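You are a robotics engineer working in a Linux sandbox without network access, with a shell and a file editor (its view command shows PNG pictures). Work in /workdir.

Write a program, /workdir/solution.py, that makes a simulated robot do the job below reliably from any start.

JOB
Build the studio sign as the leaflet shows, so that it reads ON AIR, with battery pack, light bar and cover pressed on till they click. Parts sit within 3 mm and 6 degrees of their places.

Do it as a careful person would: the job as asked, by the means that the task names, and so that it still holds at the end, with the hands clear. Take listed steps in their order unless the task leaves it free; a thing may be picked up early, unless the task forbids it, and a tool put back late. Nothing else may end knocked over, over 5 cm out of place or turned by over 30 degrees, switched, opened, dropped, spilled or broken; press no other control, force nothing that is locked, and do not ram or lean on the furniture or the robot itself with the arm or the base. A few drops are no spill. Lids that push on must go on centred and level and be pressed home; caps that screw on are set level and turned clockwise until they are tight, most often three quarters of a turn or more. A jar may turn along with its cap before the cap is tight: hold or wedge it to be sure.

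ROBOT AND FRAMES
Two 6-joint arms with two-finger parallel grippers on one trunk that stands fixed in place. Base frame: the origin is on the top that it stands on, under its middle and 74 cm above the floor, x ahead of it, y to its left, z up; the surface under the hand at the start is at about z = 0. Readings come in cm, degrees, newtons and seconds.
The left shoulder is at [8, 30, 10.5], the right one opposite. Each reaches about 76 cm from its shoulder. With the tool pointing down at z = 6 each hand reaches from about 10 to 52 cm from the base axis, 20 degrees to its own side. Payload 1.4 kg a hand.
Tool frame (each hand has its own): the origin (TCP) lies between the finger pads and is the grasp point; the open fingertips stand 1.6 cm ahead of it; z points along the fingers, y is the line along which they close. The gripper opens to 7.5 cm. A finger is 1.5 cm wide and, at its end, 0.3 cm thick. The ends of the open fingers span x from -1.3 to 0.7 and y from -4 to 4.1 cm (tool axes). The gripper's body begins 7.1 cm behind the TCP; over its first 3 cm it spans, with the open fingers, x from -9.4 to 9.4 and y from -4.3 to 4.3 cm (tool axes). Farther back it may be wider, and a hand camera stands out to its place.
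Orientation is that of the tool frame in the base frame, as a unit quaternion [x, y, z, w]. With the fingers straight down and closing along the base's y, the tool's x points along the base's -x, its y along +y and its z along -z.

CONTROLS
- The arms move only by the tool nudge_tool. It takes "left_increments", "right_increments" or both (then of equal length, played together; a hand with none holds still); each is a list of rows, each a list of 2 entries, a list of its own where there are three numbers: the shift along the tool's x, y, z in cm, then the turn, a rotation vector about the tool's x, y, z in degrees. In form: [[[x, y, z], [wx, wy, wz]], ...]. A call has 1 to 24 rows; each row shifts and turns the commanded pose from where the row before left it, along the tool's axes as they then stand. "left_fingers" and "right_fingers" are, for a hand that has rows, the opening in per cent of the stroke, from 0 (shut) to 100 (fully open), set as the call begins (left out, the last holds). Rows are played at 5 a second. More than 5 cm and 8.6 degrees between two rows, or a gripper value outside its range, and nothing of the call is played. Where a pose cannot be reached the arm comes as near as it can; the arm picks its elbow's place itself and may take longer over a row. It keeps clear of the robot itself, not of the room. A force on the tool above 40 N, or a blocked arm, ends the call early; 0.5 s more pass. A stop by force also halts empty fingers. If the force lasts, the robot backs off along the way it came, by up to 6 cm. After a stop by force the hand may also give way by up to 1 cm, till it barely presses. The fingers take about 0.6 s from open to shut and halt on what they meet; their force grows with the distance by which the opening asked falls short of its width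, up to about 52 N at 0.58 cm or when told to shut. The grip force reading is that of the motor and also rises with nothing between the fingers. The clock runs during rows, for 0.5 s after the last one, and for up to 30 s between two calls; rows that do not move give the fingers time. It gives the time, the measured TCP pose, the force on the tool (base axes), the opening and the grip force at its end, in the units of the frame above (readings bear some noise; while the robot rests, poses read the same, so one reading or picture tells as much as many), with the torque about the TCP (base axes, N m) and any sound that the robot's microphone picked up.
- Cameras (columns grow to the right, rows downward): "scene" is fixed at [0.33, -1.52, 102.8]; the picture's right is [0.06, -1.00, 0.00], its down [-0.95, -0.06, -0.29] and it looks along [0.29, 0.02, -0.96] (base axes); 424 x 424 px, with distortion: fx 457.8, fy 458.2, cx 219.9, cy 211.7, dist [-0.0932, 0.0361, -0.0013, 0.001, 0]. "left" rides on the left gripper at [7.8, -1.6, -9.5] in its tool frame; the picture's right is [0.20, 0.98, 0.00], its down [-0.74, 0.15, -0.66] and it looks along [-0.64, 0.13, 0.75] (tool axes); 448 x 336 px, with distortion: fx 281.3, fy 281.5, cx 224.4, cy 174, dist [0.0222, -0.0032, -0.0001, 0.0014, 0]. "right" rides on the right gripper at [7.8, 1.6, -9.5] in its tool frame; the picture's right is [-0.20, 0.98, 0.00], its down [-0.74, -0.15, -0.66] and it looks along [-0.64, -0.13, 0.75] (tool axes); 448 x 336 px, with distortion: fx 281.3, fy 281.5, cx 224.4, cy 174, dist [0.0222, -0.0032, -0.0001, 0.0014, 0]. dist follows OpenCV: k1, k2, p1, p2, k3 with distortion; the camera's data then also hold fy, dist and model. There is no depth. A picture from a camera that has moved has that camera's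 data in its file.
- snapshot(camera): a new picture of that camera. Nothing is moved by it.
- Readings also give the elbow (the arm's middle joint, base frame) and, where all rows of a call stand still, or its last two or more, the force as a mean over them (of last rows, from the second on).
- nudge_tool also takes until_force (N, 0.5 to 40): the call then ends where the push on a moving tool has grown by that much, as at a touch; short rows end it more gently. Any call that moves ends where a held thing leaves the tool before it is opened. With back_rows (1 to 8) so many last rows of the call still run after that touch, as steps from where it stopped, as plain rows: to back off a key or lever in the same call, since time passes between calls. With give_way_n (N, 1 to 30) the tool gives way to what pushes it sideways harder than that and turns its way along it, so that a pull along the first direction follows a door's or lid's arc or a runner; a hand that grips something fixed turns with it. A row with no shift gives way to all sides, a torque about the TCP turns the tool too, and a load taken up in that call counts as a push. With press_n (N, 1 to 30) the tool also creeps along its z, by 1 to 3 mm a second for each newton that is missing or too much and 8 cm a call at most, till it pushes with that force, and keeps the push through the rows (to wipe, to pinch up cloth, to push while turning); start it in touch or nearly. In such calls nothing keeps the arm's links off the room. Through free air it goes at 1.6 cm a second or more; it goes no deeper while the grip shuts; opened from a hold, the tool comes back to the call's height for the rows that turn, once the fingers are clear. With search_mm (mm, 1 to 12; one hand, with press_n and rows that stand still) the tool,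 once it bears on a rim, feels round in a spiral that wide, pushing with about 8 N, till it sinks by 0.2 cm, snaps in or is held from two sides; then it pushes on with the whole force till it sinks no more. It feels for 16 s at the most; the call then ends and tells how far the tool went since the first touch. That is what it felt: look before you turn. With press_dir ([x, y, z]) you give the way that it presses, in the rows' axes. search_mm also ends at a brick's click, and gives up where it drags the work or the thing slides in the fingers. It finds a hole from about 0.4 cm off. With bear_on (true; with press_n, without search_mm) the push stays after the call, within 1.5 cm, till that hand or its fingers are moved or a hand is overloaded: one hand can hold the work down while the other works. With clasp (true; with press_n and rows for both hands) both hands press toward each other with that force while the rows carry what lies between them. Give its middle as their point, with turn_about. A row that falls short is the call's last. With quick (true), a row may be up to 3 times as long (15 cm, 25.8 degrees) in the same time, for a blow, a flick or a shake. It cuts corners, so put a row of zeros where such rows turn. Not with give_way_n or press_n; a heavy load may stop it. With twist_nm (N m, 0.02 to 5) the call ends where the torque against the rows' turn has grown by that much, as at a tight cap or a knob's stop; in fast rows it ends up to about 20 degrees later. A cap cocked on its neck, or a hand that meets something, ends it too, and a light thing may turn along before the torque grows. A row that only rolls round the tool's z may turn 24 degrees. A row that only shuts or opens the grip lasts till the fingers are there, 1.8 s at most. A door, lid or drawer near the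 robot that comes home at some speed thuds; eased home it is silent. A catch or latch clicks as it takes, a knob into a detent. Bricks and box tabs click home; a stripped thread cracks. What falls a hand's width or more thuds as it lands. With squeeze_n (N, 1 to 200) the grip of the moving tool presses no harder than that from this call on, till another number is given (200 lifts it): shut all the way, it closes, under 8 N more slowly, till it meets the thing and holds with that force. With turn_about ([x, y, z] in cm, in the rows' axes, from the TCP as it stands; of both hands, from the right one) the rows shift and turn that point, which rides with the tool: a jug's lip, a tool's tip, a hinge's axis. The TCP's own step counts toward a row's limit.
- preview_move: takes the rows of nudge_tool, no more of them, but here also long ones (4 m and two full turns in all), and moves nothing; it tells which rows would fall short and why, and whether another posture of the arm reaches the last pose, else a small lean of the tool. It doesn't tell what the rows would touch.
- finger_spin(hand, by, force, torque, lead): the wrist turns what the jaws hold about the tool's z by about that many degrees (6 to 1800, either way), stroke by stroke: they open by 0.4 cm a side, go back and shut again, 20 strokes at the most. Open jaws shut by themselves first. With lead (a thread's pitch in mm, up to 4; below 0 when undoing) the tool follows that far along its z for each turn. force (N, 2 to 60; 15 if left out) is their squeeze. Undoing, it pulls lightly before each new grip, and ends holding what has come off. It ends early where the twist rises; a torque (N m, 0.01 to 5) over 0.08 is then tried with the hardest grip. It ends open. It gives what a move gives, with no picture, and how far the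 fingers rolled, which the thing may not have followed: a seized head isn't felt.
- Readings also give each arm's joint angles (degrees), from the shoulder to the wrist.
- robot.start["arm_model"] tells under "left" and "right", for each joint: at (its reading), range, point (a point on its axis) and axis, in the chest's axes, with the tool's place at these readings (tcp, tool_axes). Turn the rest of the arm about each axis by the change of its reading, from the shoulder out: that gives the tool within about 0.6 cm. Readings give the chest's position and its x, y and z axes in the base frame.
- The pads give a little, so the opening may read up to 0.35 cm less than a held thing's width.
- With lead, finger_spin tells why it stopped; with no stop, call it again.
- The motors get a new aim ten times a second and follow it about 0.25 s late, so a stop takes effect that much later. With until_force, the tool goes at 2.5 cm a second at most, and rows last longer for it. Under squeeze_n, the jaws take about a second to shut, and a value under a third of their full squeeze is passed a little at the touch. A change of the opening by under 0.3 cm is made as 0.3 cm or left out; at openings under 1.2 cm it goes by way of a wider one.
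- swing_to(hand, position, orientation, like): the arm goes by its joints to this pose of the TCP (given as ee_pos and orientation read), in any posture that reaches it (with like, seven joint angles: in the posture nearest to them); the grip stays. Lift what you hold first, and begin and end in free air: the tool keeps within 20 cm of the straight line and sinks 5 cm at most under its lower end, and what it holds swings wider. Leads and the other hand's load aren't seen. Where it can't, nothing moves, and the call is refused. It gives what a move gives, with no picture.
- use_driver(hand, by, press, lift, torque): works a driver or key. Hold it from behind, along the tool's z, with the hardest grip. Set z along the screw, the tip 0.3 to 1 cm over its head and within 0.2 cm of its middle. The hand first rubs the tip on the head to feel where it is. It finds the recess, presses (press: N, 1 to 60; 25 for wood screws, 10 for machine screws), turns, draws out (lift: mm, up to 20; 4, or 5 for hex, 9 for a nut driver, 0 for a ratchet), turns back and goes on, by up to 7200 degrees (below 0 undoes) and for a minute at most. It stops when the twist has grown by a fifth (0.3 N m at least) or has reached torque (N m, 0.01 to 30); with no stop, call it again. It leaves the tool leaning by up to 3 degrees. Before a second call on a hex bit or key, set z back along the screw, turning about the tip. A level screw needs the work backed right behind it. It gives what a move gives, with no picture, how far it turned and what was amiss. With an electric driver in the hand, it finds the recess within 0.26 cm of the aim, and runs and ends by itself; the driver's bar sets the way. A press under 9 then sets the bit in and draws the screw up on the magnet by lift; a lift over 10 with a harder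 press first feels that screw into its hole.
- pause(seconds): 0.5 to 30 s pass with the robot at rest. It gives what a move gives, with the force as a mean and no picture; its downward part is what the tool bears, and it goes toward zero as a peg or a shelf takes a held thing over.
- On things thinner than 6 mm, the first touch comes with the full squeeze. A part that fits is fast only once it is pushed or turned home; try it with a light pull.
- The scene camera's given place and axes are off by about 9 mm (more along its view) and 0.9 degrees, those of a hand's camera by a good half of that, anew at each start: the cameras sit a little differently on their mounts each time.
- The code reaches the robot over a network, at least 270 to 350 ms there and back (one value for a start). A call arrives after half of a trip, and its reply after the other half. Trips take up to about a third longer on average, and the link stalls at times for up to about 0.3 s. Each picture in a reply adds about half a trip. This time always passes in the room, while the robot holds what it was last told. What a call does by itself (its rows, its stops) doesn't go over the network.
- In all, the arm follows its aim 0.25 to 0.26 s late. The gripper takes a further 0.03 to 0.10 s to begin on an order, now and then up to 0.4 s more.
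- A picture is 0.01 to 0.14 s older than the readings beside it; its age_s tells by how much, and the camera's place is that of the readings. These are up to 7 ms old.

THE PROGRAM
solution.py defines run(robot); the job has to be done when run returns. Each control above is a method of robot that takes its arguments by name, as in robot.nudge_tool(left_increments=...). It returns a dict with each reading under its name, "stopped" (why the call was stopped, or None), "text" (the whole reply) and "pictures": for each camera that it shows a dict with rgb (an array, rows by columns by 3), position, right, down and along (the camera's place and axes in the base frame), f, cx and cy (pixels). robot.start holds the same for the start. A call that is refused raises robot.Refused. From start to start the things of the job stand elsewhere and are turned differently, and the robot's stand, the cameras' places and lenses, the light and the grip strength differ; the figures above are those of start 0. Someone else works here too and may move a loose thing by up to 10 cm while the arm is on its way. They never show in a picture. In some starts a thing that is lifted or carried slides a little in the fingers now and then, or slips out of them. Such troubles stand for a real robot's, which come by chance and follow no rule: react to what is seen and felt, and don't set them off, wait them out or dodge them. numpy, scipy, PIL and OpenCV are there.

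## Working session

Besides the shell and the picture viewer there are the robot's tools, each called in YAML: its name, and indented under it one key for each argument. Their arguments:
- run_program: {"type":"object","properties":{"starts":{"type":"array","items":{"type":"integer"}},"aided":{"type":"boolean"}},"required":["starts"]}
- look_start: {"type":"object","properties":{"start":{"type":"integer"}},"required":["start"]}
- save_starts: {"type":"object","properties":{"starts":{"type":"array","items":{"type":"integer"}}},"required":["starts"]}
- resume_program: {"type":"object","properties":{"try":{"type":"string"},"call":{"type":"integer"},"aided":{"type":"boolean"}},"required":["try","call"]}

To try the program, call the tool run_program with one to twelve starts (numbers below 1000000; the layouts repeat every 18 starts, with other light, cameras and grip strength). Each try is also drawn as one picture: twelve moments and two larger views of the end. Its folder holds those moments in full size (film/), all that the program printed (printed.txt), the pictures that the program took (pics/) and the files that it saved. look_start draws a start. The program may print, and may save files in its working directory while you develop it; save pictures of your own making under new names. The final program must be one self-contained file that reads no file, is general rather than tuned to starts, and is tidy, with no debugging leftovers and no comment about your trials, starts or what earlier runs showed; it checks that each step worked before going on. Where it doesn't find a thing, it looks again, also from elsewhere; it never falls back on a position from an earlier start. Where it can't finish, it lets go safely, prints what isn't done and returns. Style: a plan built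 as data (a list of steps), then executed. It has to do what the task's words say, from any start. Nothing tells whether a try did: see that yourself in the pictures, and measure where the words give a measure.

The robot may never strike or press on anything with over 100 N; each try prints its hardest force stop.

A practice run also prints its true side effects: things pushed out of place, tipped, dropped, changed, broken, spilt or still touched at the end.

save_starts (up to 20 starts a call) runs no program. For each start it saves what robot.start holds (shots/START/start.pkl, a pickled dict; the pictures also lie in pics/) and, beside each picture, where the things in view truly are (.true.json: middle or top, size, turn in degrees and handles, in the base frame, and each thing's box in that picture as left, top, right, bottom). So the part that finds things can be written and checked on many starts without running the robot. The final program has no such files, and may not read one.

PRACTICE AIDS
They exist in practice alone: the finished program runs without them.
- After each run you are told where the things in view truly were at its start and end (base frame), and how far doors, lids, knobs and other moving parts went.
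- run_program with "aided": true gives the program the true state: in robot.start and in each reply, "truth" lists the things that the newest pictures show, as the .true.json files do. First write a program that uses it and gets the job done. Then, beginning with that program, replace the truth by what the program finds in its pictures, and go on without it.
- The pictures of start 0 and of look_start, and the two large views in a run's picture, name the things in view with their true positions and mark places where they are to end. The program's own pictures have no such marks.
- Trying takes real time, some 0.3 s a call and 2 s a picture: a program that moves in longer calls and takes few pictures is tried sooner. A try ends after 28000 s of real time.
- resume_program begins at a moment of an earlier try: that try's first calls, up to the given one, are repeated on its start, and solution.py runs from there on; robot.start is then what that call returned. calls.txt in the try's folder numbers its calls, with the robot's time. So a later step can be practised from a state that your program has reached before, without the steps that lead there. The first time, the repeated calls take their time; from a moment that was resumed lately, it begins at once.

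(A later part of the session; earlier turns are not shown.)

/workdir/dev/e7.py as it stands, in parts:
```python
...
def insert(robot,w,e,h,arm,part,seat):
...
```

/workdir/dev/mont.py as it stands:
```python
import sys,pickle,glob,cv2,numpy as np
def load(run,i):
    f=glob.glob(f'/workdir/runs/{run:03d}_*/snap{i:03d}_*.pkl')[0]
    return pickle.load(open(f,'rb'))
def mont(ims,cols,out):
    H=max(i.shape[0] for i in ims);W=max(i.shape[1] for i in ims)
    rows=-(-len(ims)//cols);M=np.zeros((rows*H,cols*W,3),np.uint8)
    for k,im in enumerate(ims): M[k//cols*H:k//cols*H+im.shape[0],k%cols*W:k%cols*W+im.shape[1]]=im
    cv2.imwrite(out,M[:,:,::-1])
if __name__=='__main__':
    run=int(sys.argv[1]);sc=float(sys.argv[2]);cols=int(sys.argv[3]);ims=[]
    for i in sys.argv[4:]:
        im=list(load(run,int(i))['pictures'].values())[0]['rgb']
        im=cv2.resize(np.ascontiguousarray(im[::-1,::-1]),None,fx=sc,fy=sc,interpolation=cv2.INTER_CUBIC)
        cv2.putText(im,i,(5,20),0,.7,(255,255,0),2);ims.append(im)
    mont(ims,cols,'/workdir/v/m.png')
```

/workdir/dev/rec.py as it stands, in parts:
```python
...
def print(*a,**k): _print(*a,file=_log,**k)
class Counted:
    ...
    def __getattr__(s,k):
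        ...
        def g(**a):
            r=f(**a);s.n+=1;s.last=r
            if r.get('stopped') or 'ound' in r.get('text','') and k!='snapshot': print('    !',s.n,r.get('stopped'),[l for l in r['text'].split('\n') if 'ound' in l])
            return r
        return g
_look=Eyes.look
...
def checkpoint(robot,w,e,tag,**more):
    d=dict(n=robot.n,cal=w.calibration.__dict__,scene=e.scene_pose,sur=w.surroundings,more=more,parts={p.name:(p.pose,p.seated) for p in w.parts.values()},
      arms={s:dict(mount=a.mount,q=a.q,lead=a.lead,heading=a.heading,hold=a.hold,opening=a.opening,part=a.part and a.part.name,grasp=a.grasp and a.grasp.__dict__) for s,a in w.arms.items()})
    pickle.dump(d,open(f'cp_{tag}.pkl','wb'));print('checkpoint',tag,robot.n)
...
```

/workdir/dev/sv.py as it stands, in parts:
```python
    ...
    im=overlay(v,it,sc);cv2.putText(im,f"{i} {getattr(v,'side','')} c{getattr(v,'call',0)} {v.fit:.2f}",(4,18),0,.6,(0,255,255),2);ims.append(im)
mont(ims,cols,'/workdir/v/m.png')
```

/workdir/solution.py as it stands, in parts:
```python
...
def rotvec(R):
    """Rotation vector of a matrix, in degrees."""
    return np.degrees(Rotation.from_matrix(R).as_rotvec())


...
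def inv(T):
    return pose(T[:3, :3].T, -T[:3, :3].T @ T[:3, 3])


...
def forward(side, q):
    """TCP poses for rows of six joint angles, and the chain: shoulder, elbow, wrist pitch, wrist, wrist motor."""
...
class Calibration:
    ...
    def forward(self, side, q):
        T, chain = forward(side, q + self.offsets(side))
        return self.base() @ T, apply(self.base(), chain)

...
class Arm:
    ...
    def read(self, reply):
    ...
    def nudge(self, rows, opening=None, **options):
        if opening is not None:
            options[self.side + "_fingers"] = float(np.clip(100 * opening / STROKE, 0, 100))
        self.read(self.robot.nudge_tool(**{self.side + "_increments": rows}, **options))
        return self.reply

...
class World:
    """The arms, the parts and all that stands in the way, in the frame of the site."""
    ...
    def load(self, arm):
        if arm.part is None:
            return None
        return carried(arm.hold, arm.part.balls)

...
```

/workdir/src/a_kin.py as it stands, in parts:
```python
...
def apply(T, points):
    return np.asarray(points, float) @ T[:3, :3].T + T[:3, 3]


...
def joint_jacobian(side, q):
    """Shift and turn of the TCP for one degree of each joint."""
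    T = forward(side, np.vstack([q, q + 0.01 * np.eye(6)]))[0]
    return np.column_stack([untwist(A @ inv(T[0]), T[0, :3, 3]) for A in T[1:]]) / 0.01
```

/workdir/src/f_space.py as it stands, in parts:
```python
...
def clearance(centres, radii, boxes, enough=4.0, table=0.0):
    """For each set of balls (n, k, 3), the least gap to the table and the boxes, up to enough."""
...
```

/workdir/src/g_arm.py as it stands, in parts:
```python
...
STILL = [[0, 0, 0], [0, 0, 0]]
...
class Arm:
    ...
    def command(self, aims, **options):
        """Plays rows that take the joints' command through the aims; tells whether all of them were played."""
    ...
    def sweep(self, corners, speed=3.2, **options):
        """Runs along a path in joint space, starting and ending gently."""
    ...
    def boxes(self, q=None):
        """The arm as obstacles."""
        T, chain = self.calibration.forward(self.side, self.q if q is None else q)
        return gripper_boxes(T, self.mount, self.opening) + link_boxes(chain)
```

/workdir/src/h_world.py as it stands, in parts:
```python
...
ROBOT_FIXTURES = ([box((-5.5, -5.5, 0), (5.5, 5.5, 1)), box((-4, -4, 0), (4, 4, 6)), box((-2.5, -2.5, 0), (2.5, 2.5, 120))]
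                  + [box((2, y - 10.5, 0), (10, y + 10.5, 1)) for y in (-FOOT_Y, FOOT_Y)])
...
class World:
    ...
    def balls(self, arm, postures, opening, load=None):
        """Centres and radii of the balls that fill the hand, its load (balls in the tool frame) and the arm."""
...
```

View /workdir/runs/014_start3/film.png

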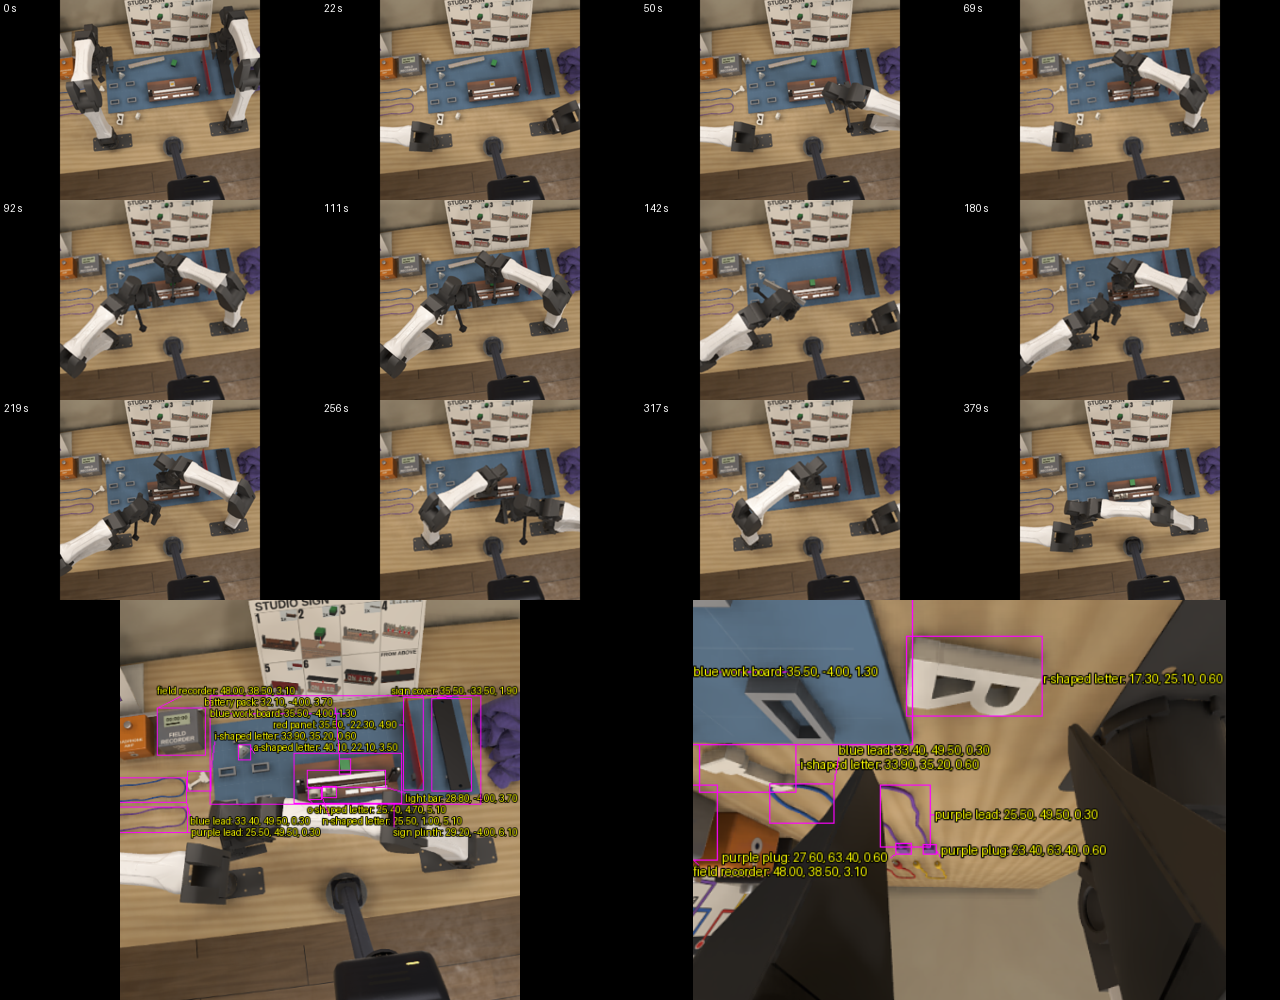

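```bash
cd /workdir && python3 - <<'E'
p='dev/rec.py';s=open(p).read()
a=s.index("            if r.get('stopped')");b=s.index("            return r\n        return g")
s=s[:a]+'''            odd=[l for l in r.get('text','').split('\\n') if l.strip() and not l.startswith(('t:','left_','right_','chest ','left joints allow','right joints allow','truth'))]
            if odd and k!='snapshot': print('    !',s.n,k,r.get('stopped'),odd)
'''+s[b:]
open(p,'w').write(s)
E
cat > dev/mk.py <<'E'
"""python3 dev/mk.py experiment [checkpoint.pkl ...]"""
import sys,glob,base64,zlib,pickle
s=''.join(open(f).read() for f in sorted(glob.glob('/workdir/src/*.py')))
s+=open('/workdir/dev/rec.py').read()
for f in sys.argv[1].split(','): s+=open(f'/workdir/dev/{f}.py').read()
if len(sys.argv)>2:
    s+=f"\nimport base64,zlib\nCP=pickle.loads(zlib.decompress(base64.b64decode({base64.b64encode(zlib.compress(open(sys.argv[2],'rb').read()))!r})))\n"
    print('call',pickle.load(open(sys.argv[2],'rb'))['n'])
else: s+="\nCP=None\n"
open('/workdir/solution.py','w').write(s)
E
cat > dev/e8.py <<'E'
def rows_for(side,Q):
    T=forward(side,np.array(Q))[0];S=[inv(A)@B for A,B in zip(T,T[1:])]
    return [[s[:3,3].tolist(),rotvec(s[:3,:3]).tolist()] for s in S]
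def run(robot):
    robot=Counted(robot);w=World(robot);a=w.arms['right']
    print(a.q,w.arms['left'].q)
    g=np.array([78,39,58,48,83,-28.])+[5.27,4.57,3.33,-6.31,15.01,31.28]
    r=robot.preview_move(right_increments=rows_for('right',np.linspace(a.q,g,6)));print(r.keys());print(r['text'])
    r=a.nudge(rows_for('right',np.linspace(a.q,g,8)));print(r['text']);print(r.keys())
E
python3 dev/mk.py e8
```

```text
(no output)
```

resume_program:
  try: "014_start3"
  call: 197

```text
start 3: the program ran to its end; ended at 365 s after 2 calls; force stops 0; side effects: none; picture: runs/015_start3/film.png
truly, at the start (base frame, cm): o-shaped letter middle [17.4, 15.5, 2.9], turned 151.0 degrees; n-shaped letter middle [49.3, 29.2, 3.5], turned 85.0 degrees; a-shaped letter middle [40.1, 22.1, 3.5], turned 131.0 degrees; i-shaped letter middle [33.9, 35.2, 0.6], turned -154.0 degrees; r-shaped letter middle [17.3, 25.1, 0.6], turned 77.0 degrees; red panel middle [35.5, -22.3, 4.9], turned 0.0 degrees; light bar middle [46.5, 8.1, 1.3], turned -83.0 degrees; battery pack middle [43.7, -6.6, 2.0], turned -116.0 degrees; sign cover middle [35.5, -33.5, 1.9], turned 0.0 degrees; field recorder middle [48.0, 38.5, 3.1], turned -90.0 degrees; purple t-shirt middle [36.3, -51.2, 4.4], its own corners (two of the hem, then the upper outer ends) [[35.5, -41.8, 0.3], [38.1, -52.2, 0.2], [23.4, -43.1, 1.2], [42.2, -44.3, 0.1]], the middle of its top edge [33.1, -62.2, 0.5], 12% lying open; blue lead middle [33.4, 49.5, 0.3]; headphone amp middle [48.0, 51.5, 3.7], turned -90.0 degrees; purple lead middle [25.5, 49.5, 0.3]; blue work board middle [35.5, -4.0, 1.3], turned -90.0 degrees; sign plinth middle [29.1, -4.0, 6.1], turned -90.0 degrees
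truly, at the end (base frame, cm): o-shaped letter middle [25.4, 4.7, 5.1], turned 90.0 degrees; n-shaped letter middle [25.5, 1.0, 5.1], turned -90.0 degrees; a-shaped letter middle [40.1, 22.1, 3.5], turned 131.0 degrees; i-shaped letter middle [33.9, 35.2, 0.6], turned -154.0 degrees; r-shaped letter middle [17.3, 25.1, 0.6], turned 77.0 degrees; red panel middle [35.5, -22.3, 4.9], turned 0.0 degrees; light bar middle [28.8, -4.0, 3.7], turned -90.0 degrees; battery pack middle [32.1, -4.0, 3.7], turned -90.0 degrees; sign cover middle [35.5, -33.5, 1.9], turned 0.0 degrees; purple lead middle [25.5, 49.5, 0.3]; purple plug middle [23.4, 63.4, 0.6], turned 0.0 degrees; sign plinth middle [29.2, -4.0, 6.1], turned -90.0 degrees; purple plug middle [27.6, 63.4, 0.6], turned 0.0 degrees; blue lead middle [33.4, 49.5, 0.3]; blue work board middle [35.5, -4.0, 1.3], turned -90.0 degrees; field recorder middle [48.0, 38.5, 3.1], turned -90.0 degrees
```

```bash
cd /workdir; cut -c1-600 runs/015_start3/log.txt
```

```text
[ 78.5  39.2  58.2  47.6  83.2 -27.6] [-80.1 -17.9  96.5  77.9  89.8   0. ]
    ! 1 preview_move None ['right hand would fall short: row 1, 2, 3, 4, 5 (row 1: the arm would meet the other arm; short by 1.1 cm and 6.0 degrees; no clear posture reaches the last pose from here)']
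dict_keys(['stopped', 'text', 'right hand would fall short', 'pictures'])
right hand would fall short: row 1, 2, 3, 4, 5 (row 1: the arm would meet the other arm; short by 1.1 cm and 6.0 degrees; no clear posture reaches the last pose from here)
    ! 2 nudge_tool None ['right hand out of reach, approached as far as the arm can: row 1 (row 1: the arm would meet the other arm; short by 0.7 cm and 4.0 degrees)']
t: 365.3
left_ee_pos: [9.87, 51.9, 22.52]
left_orientation: [-0.63, 0.75, 0.129, 0.156]
left_force: [1.3, 2.1, 1.6]
left_wrist_torque: [0.04, -0.04, -0.07]
left_opening: 2.11
left_finger_force: 0.1
left_joint angles: [-80.1, -17.9, 0.0, 96.6, 77.9, 89.8, 0.0]
left_elbow: [4.99, 23.99, 35.6]
right_ee_pos: [16.84, 23.31, 11.67]
right_orientation: [0.771, -0.559, -0.18, -0.246]
right_force: [-0.2, -0.1, 2.2]
right_wrist_torque: [-0.06, 0.02, 0.11]
right_opening: 7.1
right_finger_force: 0.0
right_joint angles: [78.6, 39.2, 0.0, 58.2, 47.6, 83.2, -27.5]
right_elbow: [9.69, -11.71, 31.02]
right hand out of reach, approached as far as the arm can: row 1 (row 1: the arm would meet the other arm; short by 0.7 cm and 4.0 degrees)
right joints allow a turn about the tool's z of: [150.0, -90.0]
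chest position: [-0.0, 0.01, 10.51]
chest axes: [[1.0, 0.0, 0.0], [0.0, 1.0, 0.0], [0.0, 0.0, 1.0]]
dict_keys(['stopped', 'text', 't', 'left_ee_pos', 'left_orientation', 'left_force', 'left_wrist_torque', 'left_opening', 'left_finger_force', 'left_joint angles', 'left_elbow', 'right_ee_pos', 'right_orientation', 'right_force', 'right_wrist_torque', 'right_opening', 'right_finger_force', 'right_joint angles', 'right_elbow', 'right hand out of reach, approached as far as the arm can', "right joints allow a turn about the tool's z of", 'chest position', 'chest axes', 'pictures'])
```

```bash
cd /workdir && cat > /tmp/t.py <<'E'
exec(open('/workdir/dev/common.py').read())
class R: pass
r=R();r.start=pickle.load(open('/workdir/shots/3/start.pkl','rb'));w=World(r)
L,A=w.arms['left'],w.arms['right'];L.q=np.array([-80.1,-17.9,96.5,77.9,89.8,0]);A.q=np.array([78.5,39.2,58.2,47.6,83.2,-27.6]);A.opening=7.1
g=np.array([78,39,58,48,83,-28.])+[5.27,4.57,3.33,-6.31,15.01,31.28]
for q in (A.q,g):
    C,Rr,T=w.balls(A,q[None],7.1)
    print([round(float(clearance(C,Rr,[b],20,-99)[0]),1) for b in L.boxes()],[round(float(clearance(C,Rr,[b],20,-99)[0]),1) for b in ROBOT_FIXTURES])
    d=[clearance(C[:,[k]],Rr[[k]],L.boxes(),20,-99)[0] for k in range(len(Rr))];k=np.argmin(d);print(k,len(Rr),C[0,k],Rr[k],apply(inv(T[0]),C[0,k]))
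E
python3 /tmp/t.py
```

```text
[20.0, 20.0, 15.8, 11.5, 20.0, 20.0, 20.0, 1.9, 0.0, 2.6, 20.0, 20.0] [16.8, 15.2, 3.3, 9.6, 9.2]
43 126 [10.48 23.71 18.06] 1.0007840774896415 [-5.82  4.86 -4.9 ]
[19.2, 20.0, 13.7, 9.3, 20.0, 20.0, 20.0, -2.0, -1.5, 0.5, 20.0, 20.0] [9.7, 8.4, 0.9, 9.3, 4.0]
43 126 [ 9.69 27.63 13.63] 1.0007840774896415 [-5.82  4.86 -4.9 ]
```

```bash
cd /workdir && cat > /tmp/t.py <<'E'
import glob,numpy as np
import matplotlib;matplotlib.use('Agg');import matplotlib.pyplot as plt
D=[]
for f in glob.glob('/workdir/runs/01[34]*/moves.txt'):
    prev={}
    for l in open(f):
        n,s,k,t,q0,g,q,h0,h,l0,l1,F,M=eval(l)
        if not t and not prev.get(s,0) and not('014_start3' in f and n>196): D.append((k,q0,g,q,h0,h))
        prev[s]=t
k=np.array([d[0] for d in D]);q0,g,q,h0,h=[np.array([d[i] for d in D]) for i in range(1,6)]
fig,ax=plt.subplots(2,6,figsize=(18,7))
for j in range(6):
    req=g[:,j]-q0[:,j];miss=q[:,j]-g[:,j];rev=h0[:,j]*h[:,j]<0
    for m,c in((rev,'r'),(~rev,'b')):
        a=m&(k<=2);ax[0,j].plot(req[a],miss[a],c+'.');a=m&(k>2)&(k<13);ax[1,j].plot(req[a],miss[a],c+'.')
    ax[0,j].set_xlim(-2,2);ax[1,j].set_xlim(-12,12)
    for i in(0,1):ax[i,j].set_ylim(-1.5,1.5);ax[i,j].grid()
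plt.tight_layout();plt.savefig('/workdir/v/m.png',dpi=80)
E
python3 /tmp/t.py
```

```text
Traceback (most recent call last):
  File "/tmp/t.py", line 2, in <module>
    import matplotlib;matplotlib.use('Agg');import matplotlib.pyplot as plt
    ^^^^^^^^^^^^^^^^^
ModuleNotFoundError: No module named 'matplotlib'
```

View /workdir/v/m.png

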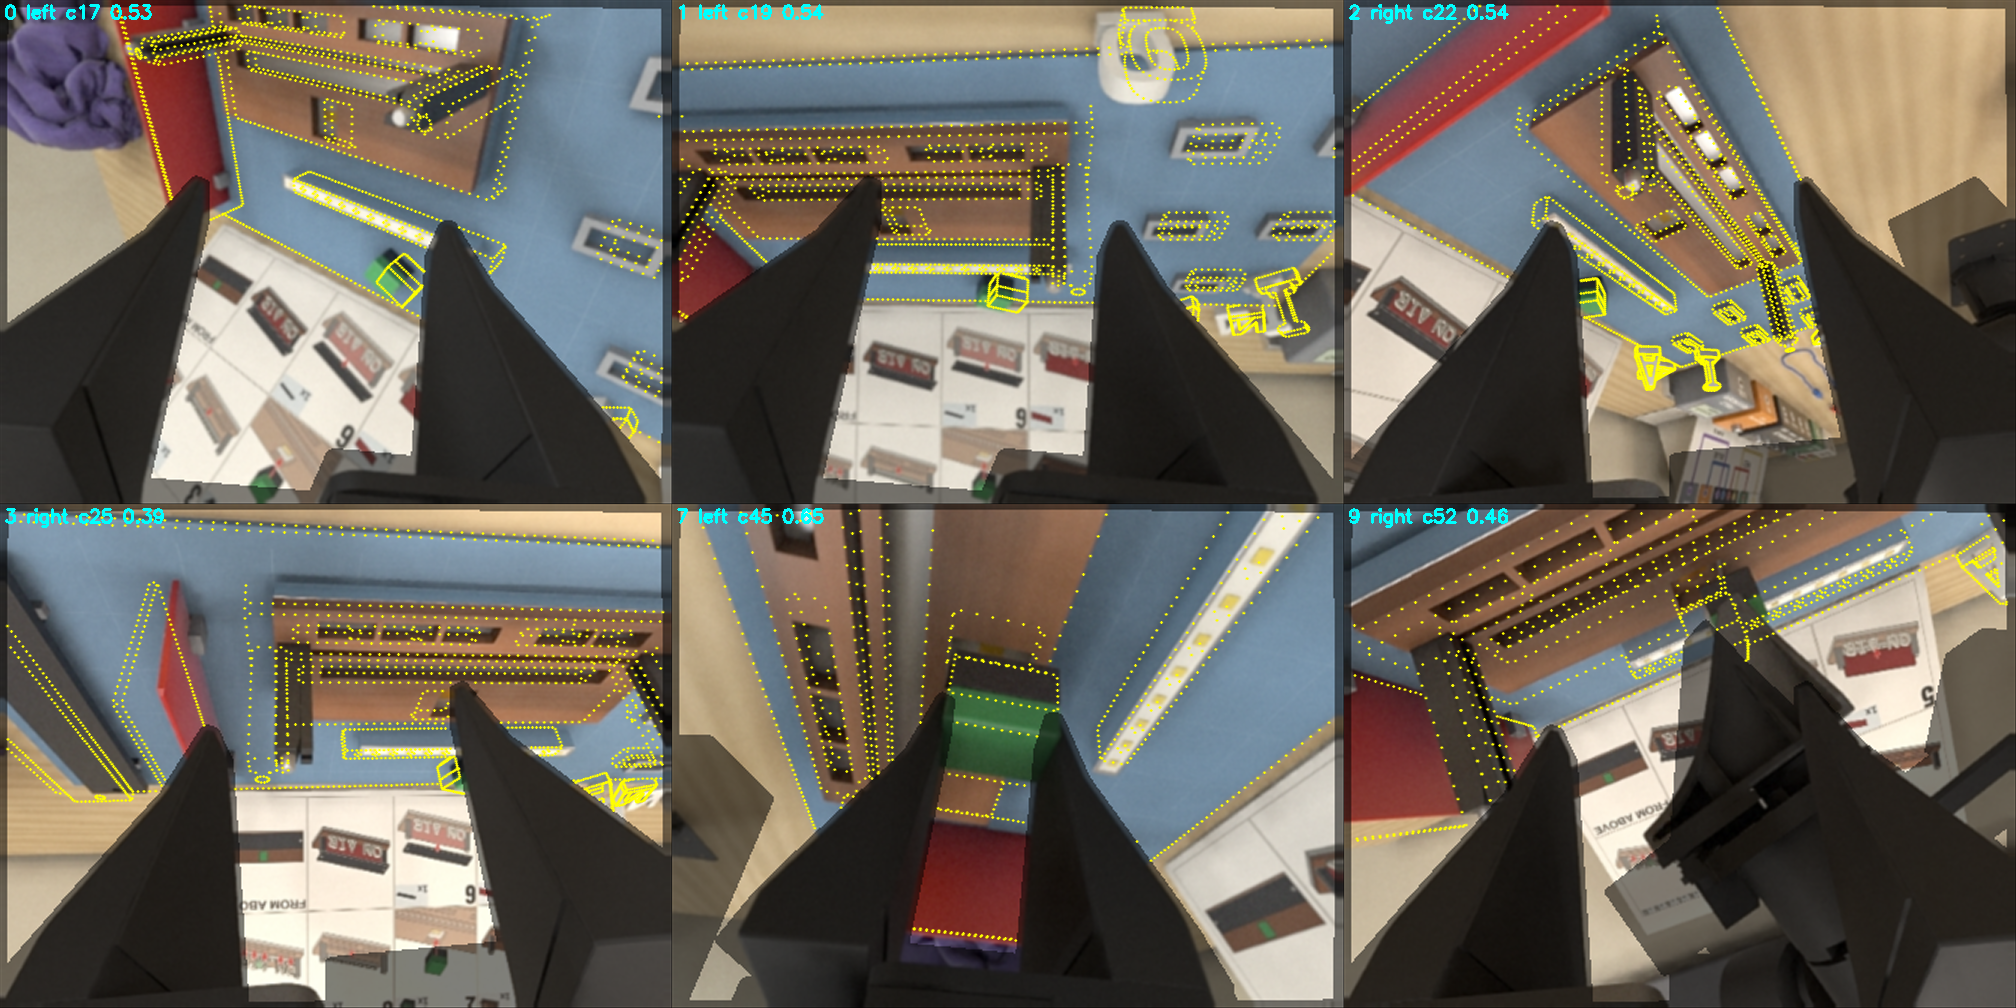

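```bash
cd /workdir && cat > dev/plot.py <<'E'
import cv2,numpy as np
def panel(series,xr,yr,title='',w=250,h=220,gx=None,gy=None):
    im=np.full((h,w,3),255,np.uint8)
    P=lambda x,y:(int((x-xr[0])/(xr[1]-xr[0])*w),int((yr[1]-y)/(yr[1]-yr[0])*h))
    for x in np.arange(np.ceil(xr[0]/(gx or 1e9)),xr[1]/(gx or 1e9))*(gx or 0): cv2.line(im,P(x,yr[0]),P(x,yr[1]),(120,)*3 if x==0 else (220,)*3)
    for y in np.arange(np.ceil(yr[0]/(gy or 1e9)),yr[1]/(gy or 1e9))*(gy or 0): cv2.line(im,P(xr[0],y),P(xr[1],y),(120,)*3 if y==0 else (220,)*3)
    for xs,ys,c in series:
        for x,y in zip(xs,ys): cv2.circle(im,P(x,y),2,c,-1)
    cv2.rectangle(im,(0,0),(w-1,h-1),(0,0,0));cv2.putText(im,title,(4,14),0,.45,(0,0,0));return im
def save(rows,f='/workdir/v/m.png'): cv2.imwrite(f,np.vstack([np.hstack(r) for r in rows]))
E
cat > /tmp/t.py <<'E'
import glob,sys;sys.path.insert(0,'/workdir/dev')
from plot import *
D=[]
for f in glob.glob('/workdir/runs/01[34]*/moves.txt'):
    prev={}
    for l in open(f):
        n,s,k,t,q0,g,q,h0,h,l0,l1,F,M=eval(l)
        if not t and not prev.get(s,0) and not('014_start3' in f and n>196): D.append((k,q0,g,q,h0,h))
        prev[s]=t
k=np.array([d[0] for d in D]);q0,g,q,h0,h=[np.array([d[i] for d in D]) for i in range(1,6)]
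R=[[],[]]
for j in range(6):
    req=g[:,j]-q0[:,j];miss=q[:,j]-g[:,j];rev=h0[:,j]*h[:,j]<0
    for i,(m,x,gx) in enumerate(((k<=2,2,.5),((k>2)&(k<13),12,4))):
        R[i].append(panel([(req[m&rev],miss[m&rev],(0,0,255)),(req[m&~rev],miss[m&~rev],(255,0,0))],(-x,x),(-1.5,1.5),f'j{j+1}',gx=gx,gy=.5))
save(R)
E
python3 /tmp/t.py
```

```text
(no output)
```

View /workdir/v/m.png

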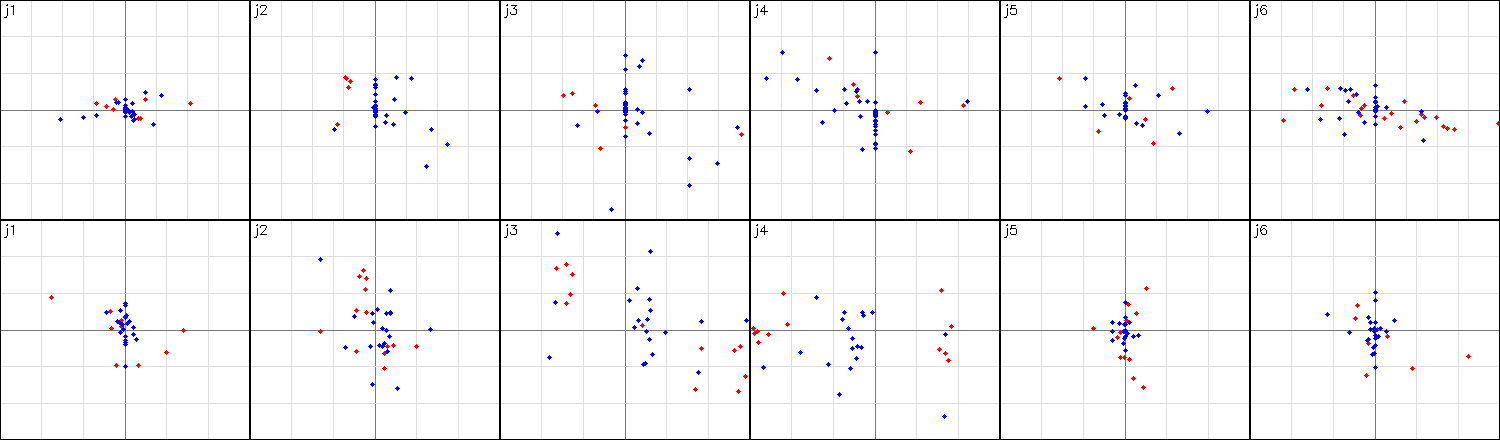

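```bash
cd /workdir && cat > dev/e8.py <<'E'
def run(robot):
    robot=Counted(robot);w=World(robot);a=w.arms['right'];rng=np.random.default_rng(0);out=[]
    for P in ([50,15,85,70,85,-30.],[40,35,55,80,95,20.]):
        a.sweep([a.q,np.array(P)]);c0=a.q.copy();q=a.q.copy()
        a.nudge([STILL]*8);print('creep',a.q-q)
        band=a.band()
        for name,amps,hold in (('fast',np.linspace(3.2,.8,11),1),('fast7',np.linspace(3,1.2,6),1),('slow',np.linspace(2,.6,8),2),('slow5',np.linspace(1.9,.9,5),2),('one',[3,3,2.4,1.8,1.3,1,1,1],0)):
            res=[]
            for k in range(8):
                c=c0+rng.uniform(-.5,.5,6)
                if hold: aims=[c+A*(-1)**i*band*(1,1,-1,1,1,1) for i,A in enumerate(amps) for _ in range(hold)]+[c]
                else: aims=[c-2.5*band]*2+[c+(2-A)*band for A in amps]+[c]
                a.command(aims);res.append(a.q-c);J=joint_jacobian('right',a.q)
            res=np.array(res);print(name,'mean',res.mean(0),'std',res.std(0),'tcp std',(res@J.T).std(0))
E
python3 dev/mk.py e8
```

```text
(no output)
```

run_program:
  starts: [1,6]
  aided: true

```text
start 1: the program ran to its end; ended at 282 s after 84 calls; force stops 0; side effects: none; picture: runs/016_start1/film.png
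truly, at the start (base frame, cm): o-shaped letter middle [19.6, 11.8, 2.9], turned 88.0 degrees; n-shaped letter middle [53.6, 29.2, 0.6], turned 114.0 degrees; a-shaped letter middle [49.7, 20.8, 3.5], turned 132.0 degrees; i-shaped letter middle [43.8, 28.1, 3.5], turned 130.0 degrees; r-shaped letter middle [26.6, 35.2, 0.6], turned 146.0 degrees; red panel middle [35.5, -22.3, 4.9], turned 0.0 degrees; light bar middle [39.5, 0.0, 1.7], turned -90.0 degrees; battery pack middle [45.1, 2.6, 2.0], turned 155.0 degrees; sign cover middle [35.5, -33.5, 1.9], turned 0.0 degrees; field recorder middle [48.0, 38.5, 3.1], turned -90.0 degrees; blue lead middle [33.4, 49.5, 0.3]; purple t-shirt middle [36.3, -51.2, 4.4], its own corners (two of the hem, then the upper outer ends) [[35.5, -41.8, 0.3], [38.1, -52.2, 0.2], [23.4, -43.1, 1.2], [42.2, -44.3, 0.1]], the middle of its top edge [33.1, -62.2, 0.5], 12% lying open; headphone amp middle [48.0, 51.5, 3.7], turned -90.0 degrees; purple lead middle [25.5, 49.5, 0.3]; blue work board middle [35.5, -4.0, 1.3], turned -90.0 degrees; sign plinth middle [29.1, -4.0, 6.1], turned -90.0 degrees
truly, at the end (base frame, cm): o-shaped letter middle [19.6, 11.8, 2.9], turned 88.0 degrees; n-shaped letter middle [53.6, 29.2, 0.6], turned 114.0 degrees; a-shaped letter middle [49.7, 20.8, 3.5], turned 132.0 degrees; i-shaped letter middle [43.8, 28.1, 3.5], turned 130.0 degrees; r-shaped letter middle [26.6, 35.2, 0.6], turned 146.0 degrees; red panel middle [35.5, -22.3, 4.9], turned 0.0 degrees; light bar middle [39.5, 0.0, 1.7], turned -90.0 degrees; battery pack middle [45.1, 2.6, 2.0], turned 155.0 degrees; sign cover middle [35.5, -33.5, 1.9], turned 0.0 degrees; blue work board middle [35.5, -4.0, 1.3], turned -90.0 degrees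; sign plinth middle [29.1, -4.0, 6.1], turned -90.0 degrees; field recorder middle [48.0, 38.5, 3.1], turned -90.0 degrees; studio sign leaflet middle [61.1, -4.2, 13.3], turned -90.0 degrees; blue lead middle [33.4, 49.5, 0.3]; headphone amp middle [48.0, 51.5, 3.7], turned -90.0 degrees; purple lead middle [25.5, 49.5, 0.3]

start 6: the program ran to its end; ended at 275 s after 84 calls; force stops 0; side effects: none; picture: runs/016_start6/film.png
truly, at the start (base frame, cm): o-shaped letter middle [32.4, -6.3, 3.5], turned 153.0 degrees; n-shaped letter middle [41.0, 4.5, 3.5], turned -99.0 degrees; a-shaped letter middle [48.2, 3.0, 3.5], turned 33.0 degrees; i-shaped letter middle [35.5, 7.0, 3.5], turned -90.0 degrees; r-shaped letter middle [12.3, 5.6, 2.9], turned 94.0 degrees; red panel middle [35.5, -42.3, 4.9], turned 0.0 degrees; light bar middle [45.1, -16.9, 1.3], turned 110.0 degrees; battery pack middle [42.7, -36.9, 2.0], turned 78.0 degrees; sign cover middle [35.5, -53.5, 1.9], turned 0.0 degrees; headphone amp middle [48.0, 31.5, 3.7], turned -90.0 degrees; blue lead middle [33.4, 29.5, 0.3]; blue work board middle [35.5, -24.0, 1.3], turned -90.0 degrees; sign plinth middle [29.1, -24.0, 6.1], turned -90.0 degrees; field recorder middle [48.0, 18.5, 3.1], turned -90.0 degrees; purple lead middle [25.5, 29.5, 0.3]; blue plug middle [35.6, 44.5, 0.7], turned 0.0 degrees
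truly, at the end (base frame, cm): n-shaped letter middle [41.0, 4.5, 3.5], turned -99.0 degrees; a-shaped letter middle [48.2, 3.0, 3.5], turned 33.0 degrees; i-shaped letter middle [35.5, 7.0, 3.5], turned -90.0 degrees; r-shaped letter middle [12.3, 5.6, 2.9], turned 94.0 degrees; red panel middle [35.5, -42.3, 4.9], turned 0.0 degrees; light bar middle [45.1, -16.9, 1.3], turned 110.0 degrees; battery pack middle [42.7, -36.9, 2.0], turned 78.0 degrees; sign cover middle [35.5, -53.5, 1.9], turned 0.0 degrees; headphone amp middle [48.0, 31.5, 3.7], turned -90.0 degrees; blue lead middle [33.4, 29.5, 0.3]; field recorder middle [48.0, 18.5, 3.1], turned -90.0 degrees; purple lead middle [25.5, 29.5, 0.3]; blue plug middle [35.6, 44.5, 0.7], turned 0.0 degrees; blue plug middle [31.4, 44.5, 0.7], turned 0.0 degrees; purple plug middle [27.6, 43.4, 0.6], turned 0.0 degrees; purple plug middle [23.4, 43.4, 0.6], turned 0.0 degrees
```

```bash
cd /workdir && cat runs/016_start1/log.txt runs/016_start6/log.txt
```

```text
creep [ 0.06 -0.02  0.04 -0.04  0.   -0.01]
fast mean [-0.11 -0.2   0.44  0.11  0.32 -0.26] std [0.11 0.23 0.24 0.1  0.1  0.1 ] tcp std [0.08 0.1  0.07 0.1  0.13 0.11]
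fast7 mean [-0.27 -0.42  0.63  0.03  0.18 -0.42] std [0.12 0.14 0.2  0.1  0.17 0.05] tcp std [0.09 0.07 0.05 0.15 0.14 0.11]
slow mean [-0.22 -0.22  0.28  0.12  0.23 -0.41] std [0.14 0.26 0.31 0.09 0.13 0.07] tcp std [0.11 0.12 0.08 0.08 0.19 0.16]
slow5 mean [-0.1  -0.23  0.29  0.17  0.4  -0.3 ] std [0.12 0.18 0.29 0.2  0.12 0.08] tcp std [0.05 0.1  0.08 0.12 0.19 0.15]
one mean [-0.25 -0.36  0.2   0.23  0.54 -0.44] std [0.17 0.18 0.25 0.14 0.17 0.11] tcp std [0.09 0.07 0.09 0.16 0.15 0.14]
creep [-0.02  0.01 -0.01  0.    0.02  0.17]
fast mean [ 0.05  0.41  0.06 -0.17  0.18  0.34] std [0.2  0.4  0.38 0.24 0.13 0.12] tcp std [0.12 0.11 0.23 0.2  0.3  0.2 ]
fast7 mean [ 0.11  0.2   0.38 -0.27  0.04  0.33] std [0.16 0.21 0.26 0.18 0.13 0.1 ] tcp std [0.07 0.14 0.18 0.27 0.26 0.12]
slow mean [ 0.13  0.13  0.33 -0.3   0.09  0.34] std [0.12 0.25 0.3  0.19 0.14 0.12] tcp std [0.06 0.09 0.17 0.09 0.25 0.2 ]
slow5 mean [ 0.23  0.11  0.21 -0.32  0.09  0.41] std [0.18 0.35 0.54 0.23 0.04 0.13] tcp std [0.13 0.11 0.15 0.19 0.21 0.2 ]
one mean [ 0.05 -0.12  0.56 -0.23  0.24  0.32] std [0.14 0.23 0.39 0.18 0.13 0.15] tcp std [0.06 0.14 0.17 0.27 0.3  0.21]
creep [ 0.   -0.    0.    0.   -0.01 -0.08]
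fast mean [ 0.02  0.35 -0.14  0.1   0.27  0.15] std [0.14 0.14 0.28 0.12 0.17 0.08] tcp std [0.09 0.06 0.09 0.16 0.15 0.14]
fast7 mean [ 0.03 -0.21  0.03 -0.02  0.14  0.19] std [0.17 0.11 0.18 0.12 0.17 0.11] tcp std [0.11 0.06 0.06 0.11 0.17 0.15]
slow mean [-0.02 -0.06 -0.1   0.04  0.16  0.1 ] std [0.21 0.15 0.22 0.15 0.12 0.08] tcp std [0.12 0.06 0.07 0.08 0.14 0.22]
slow5 mean [ 0.01  0.05  0.14 -0.07  0.19  0.13] std [0.11 0.09 0.16 0.1  0.13 0.08] tcp std [0.07 0.05 0.08 0.12 0.13 0.13]
one mean [ 0.08 -0.05 -0.22 -0.04  0.05  0.23] std [0.18 0.12 0.23 0.19 0.16 0.14] tcp std [0.08 0.09 0.1  0.21 0.14 0.22]
creep [-0.03  0.   -0.01  0.    0.01  0.12]
fast mean [ 0.17  0.72 -0.76  0.65  0.23  0.3 ] std [0.13 0.13 0.26 0.15 0.18 0.09] tcp std [0.07 0.07 0.06 0.18 0.12 0.17]
fast7 mean [ 0.06  0.55 -1.02  0.88  0.12  0.24] std [0.15 0.26 0.41 0.28 0.17 0.13] tcp std [0.07 0.13 0.09 0.24 0.17 0.2 ]
slow mean [ 0.23  0.45 -0.85  0.8   0.12  0.32] std [0.13 0.28 0.43 0.25 0.14 0.12] tcp std [0.1  0.06 0.17 0.16 0.27 0.21]
slow5 mean [ 0.14  0.62 -1.21  0.95  0.15  0.27] std [0.11 0.29 0.39 0.21 0.11 0.16] tcp std [0.06 0.1  0.14 0.16 0.15 0.12]
one mean [ 0.09  0.44 -1.12  0.81 -0.07  0.32] std [0.2  0.15 0.44 0.27 0.12 0.17] tcp std [0.13 0.1  0.12 0.09 0.16 0.24]
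```

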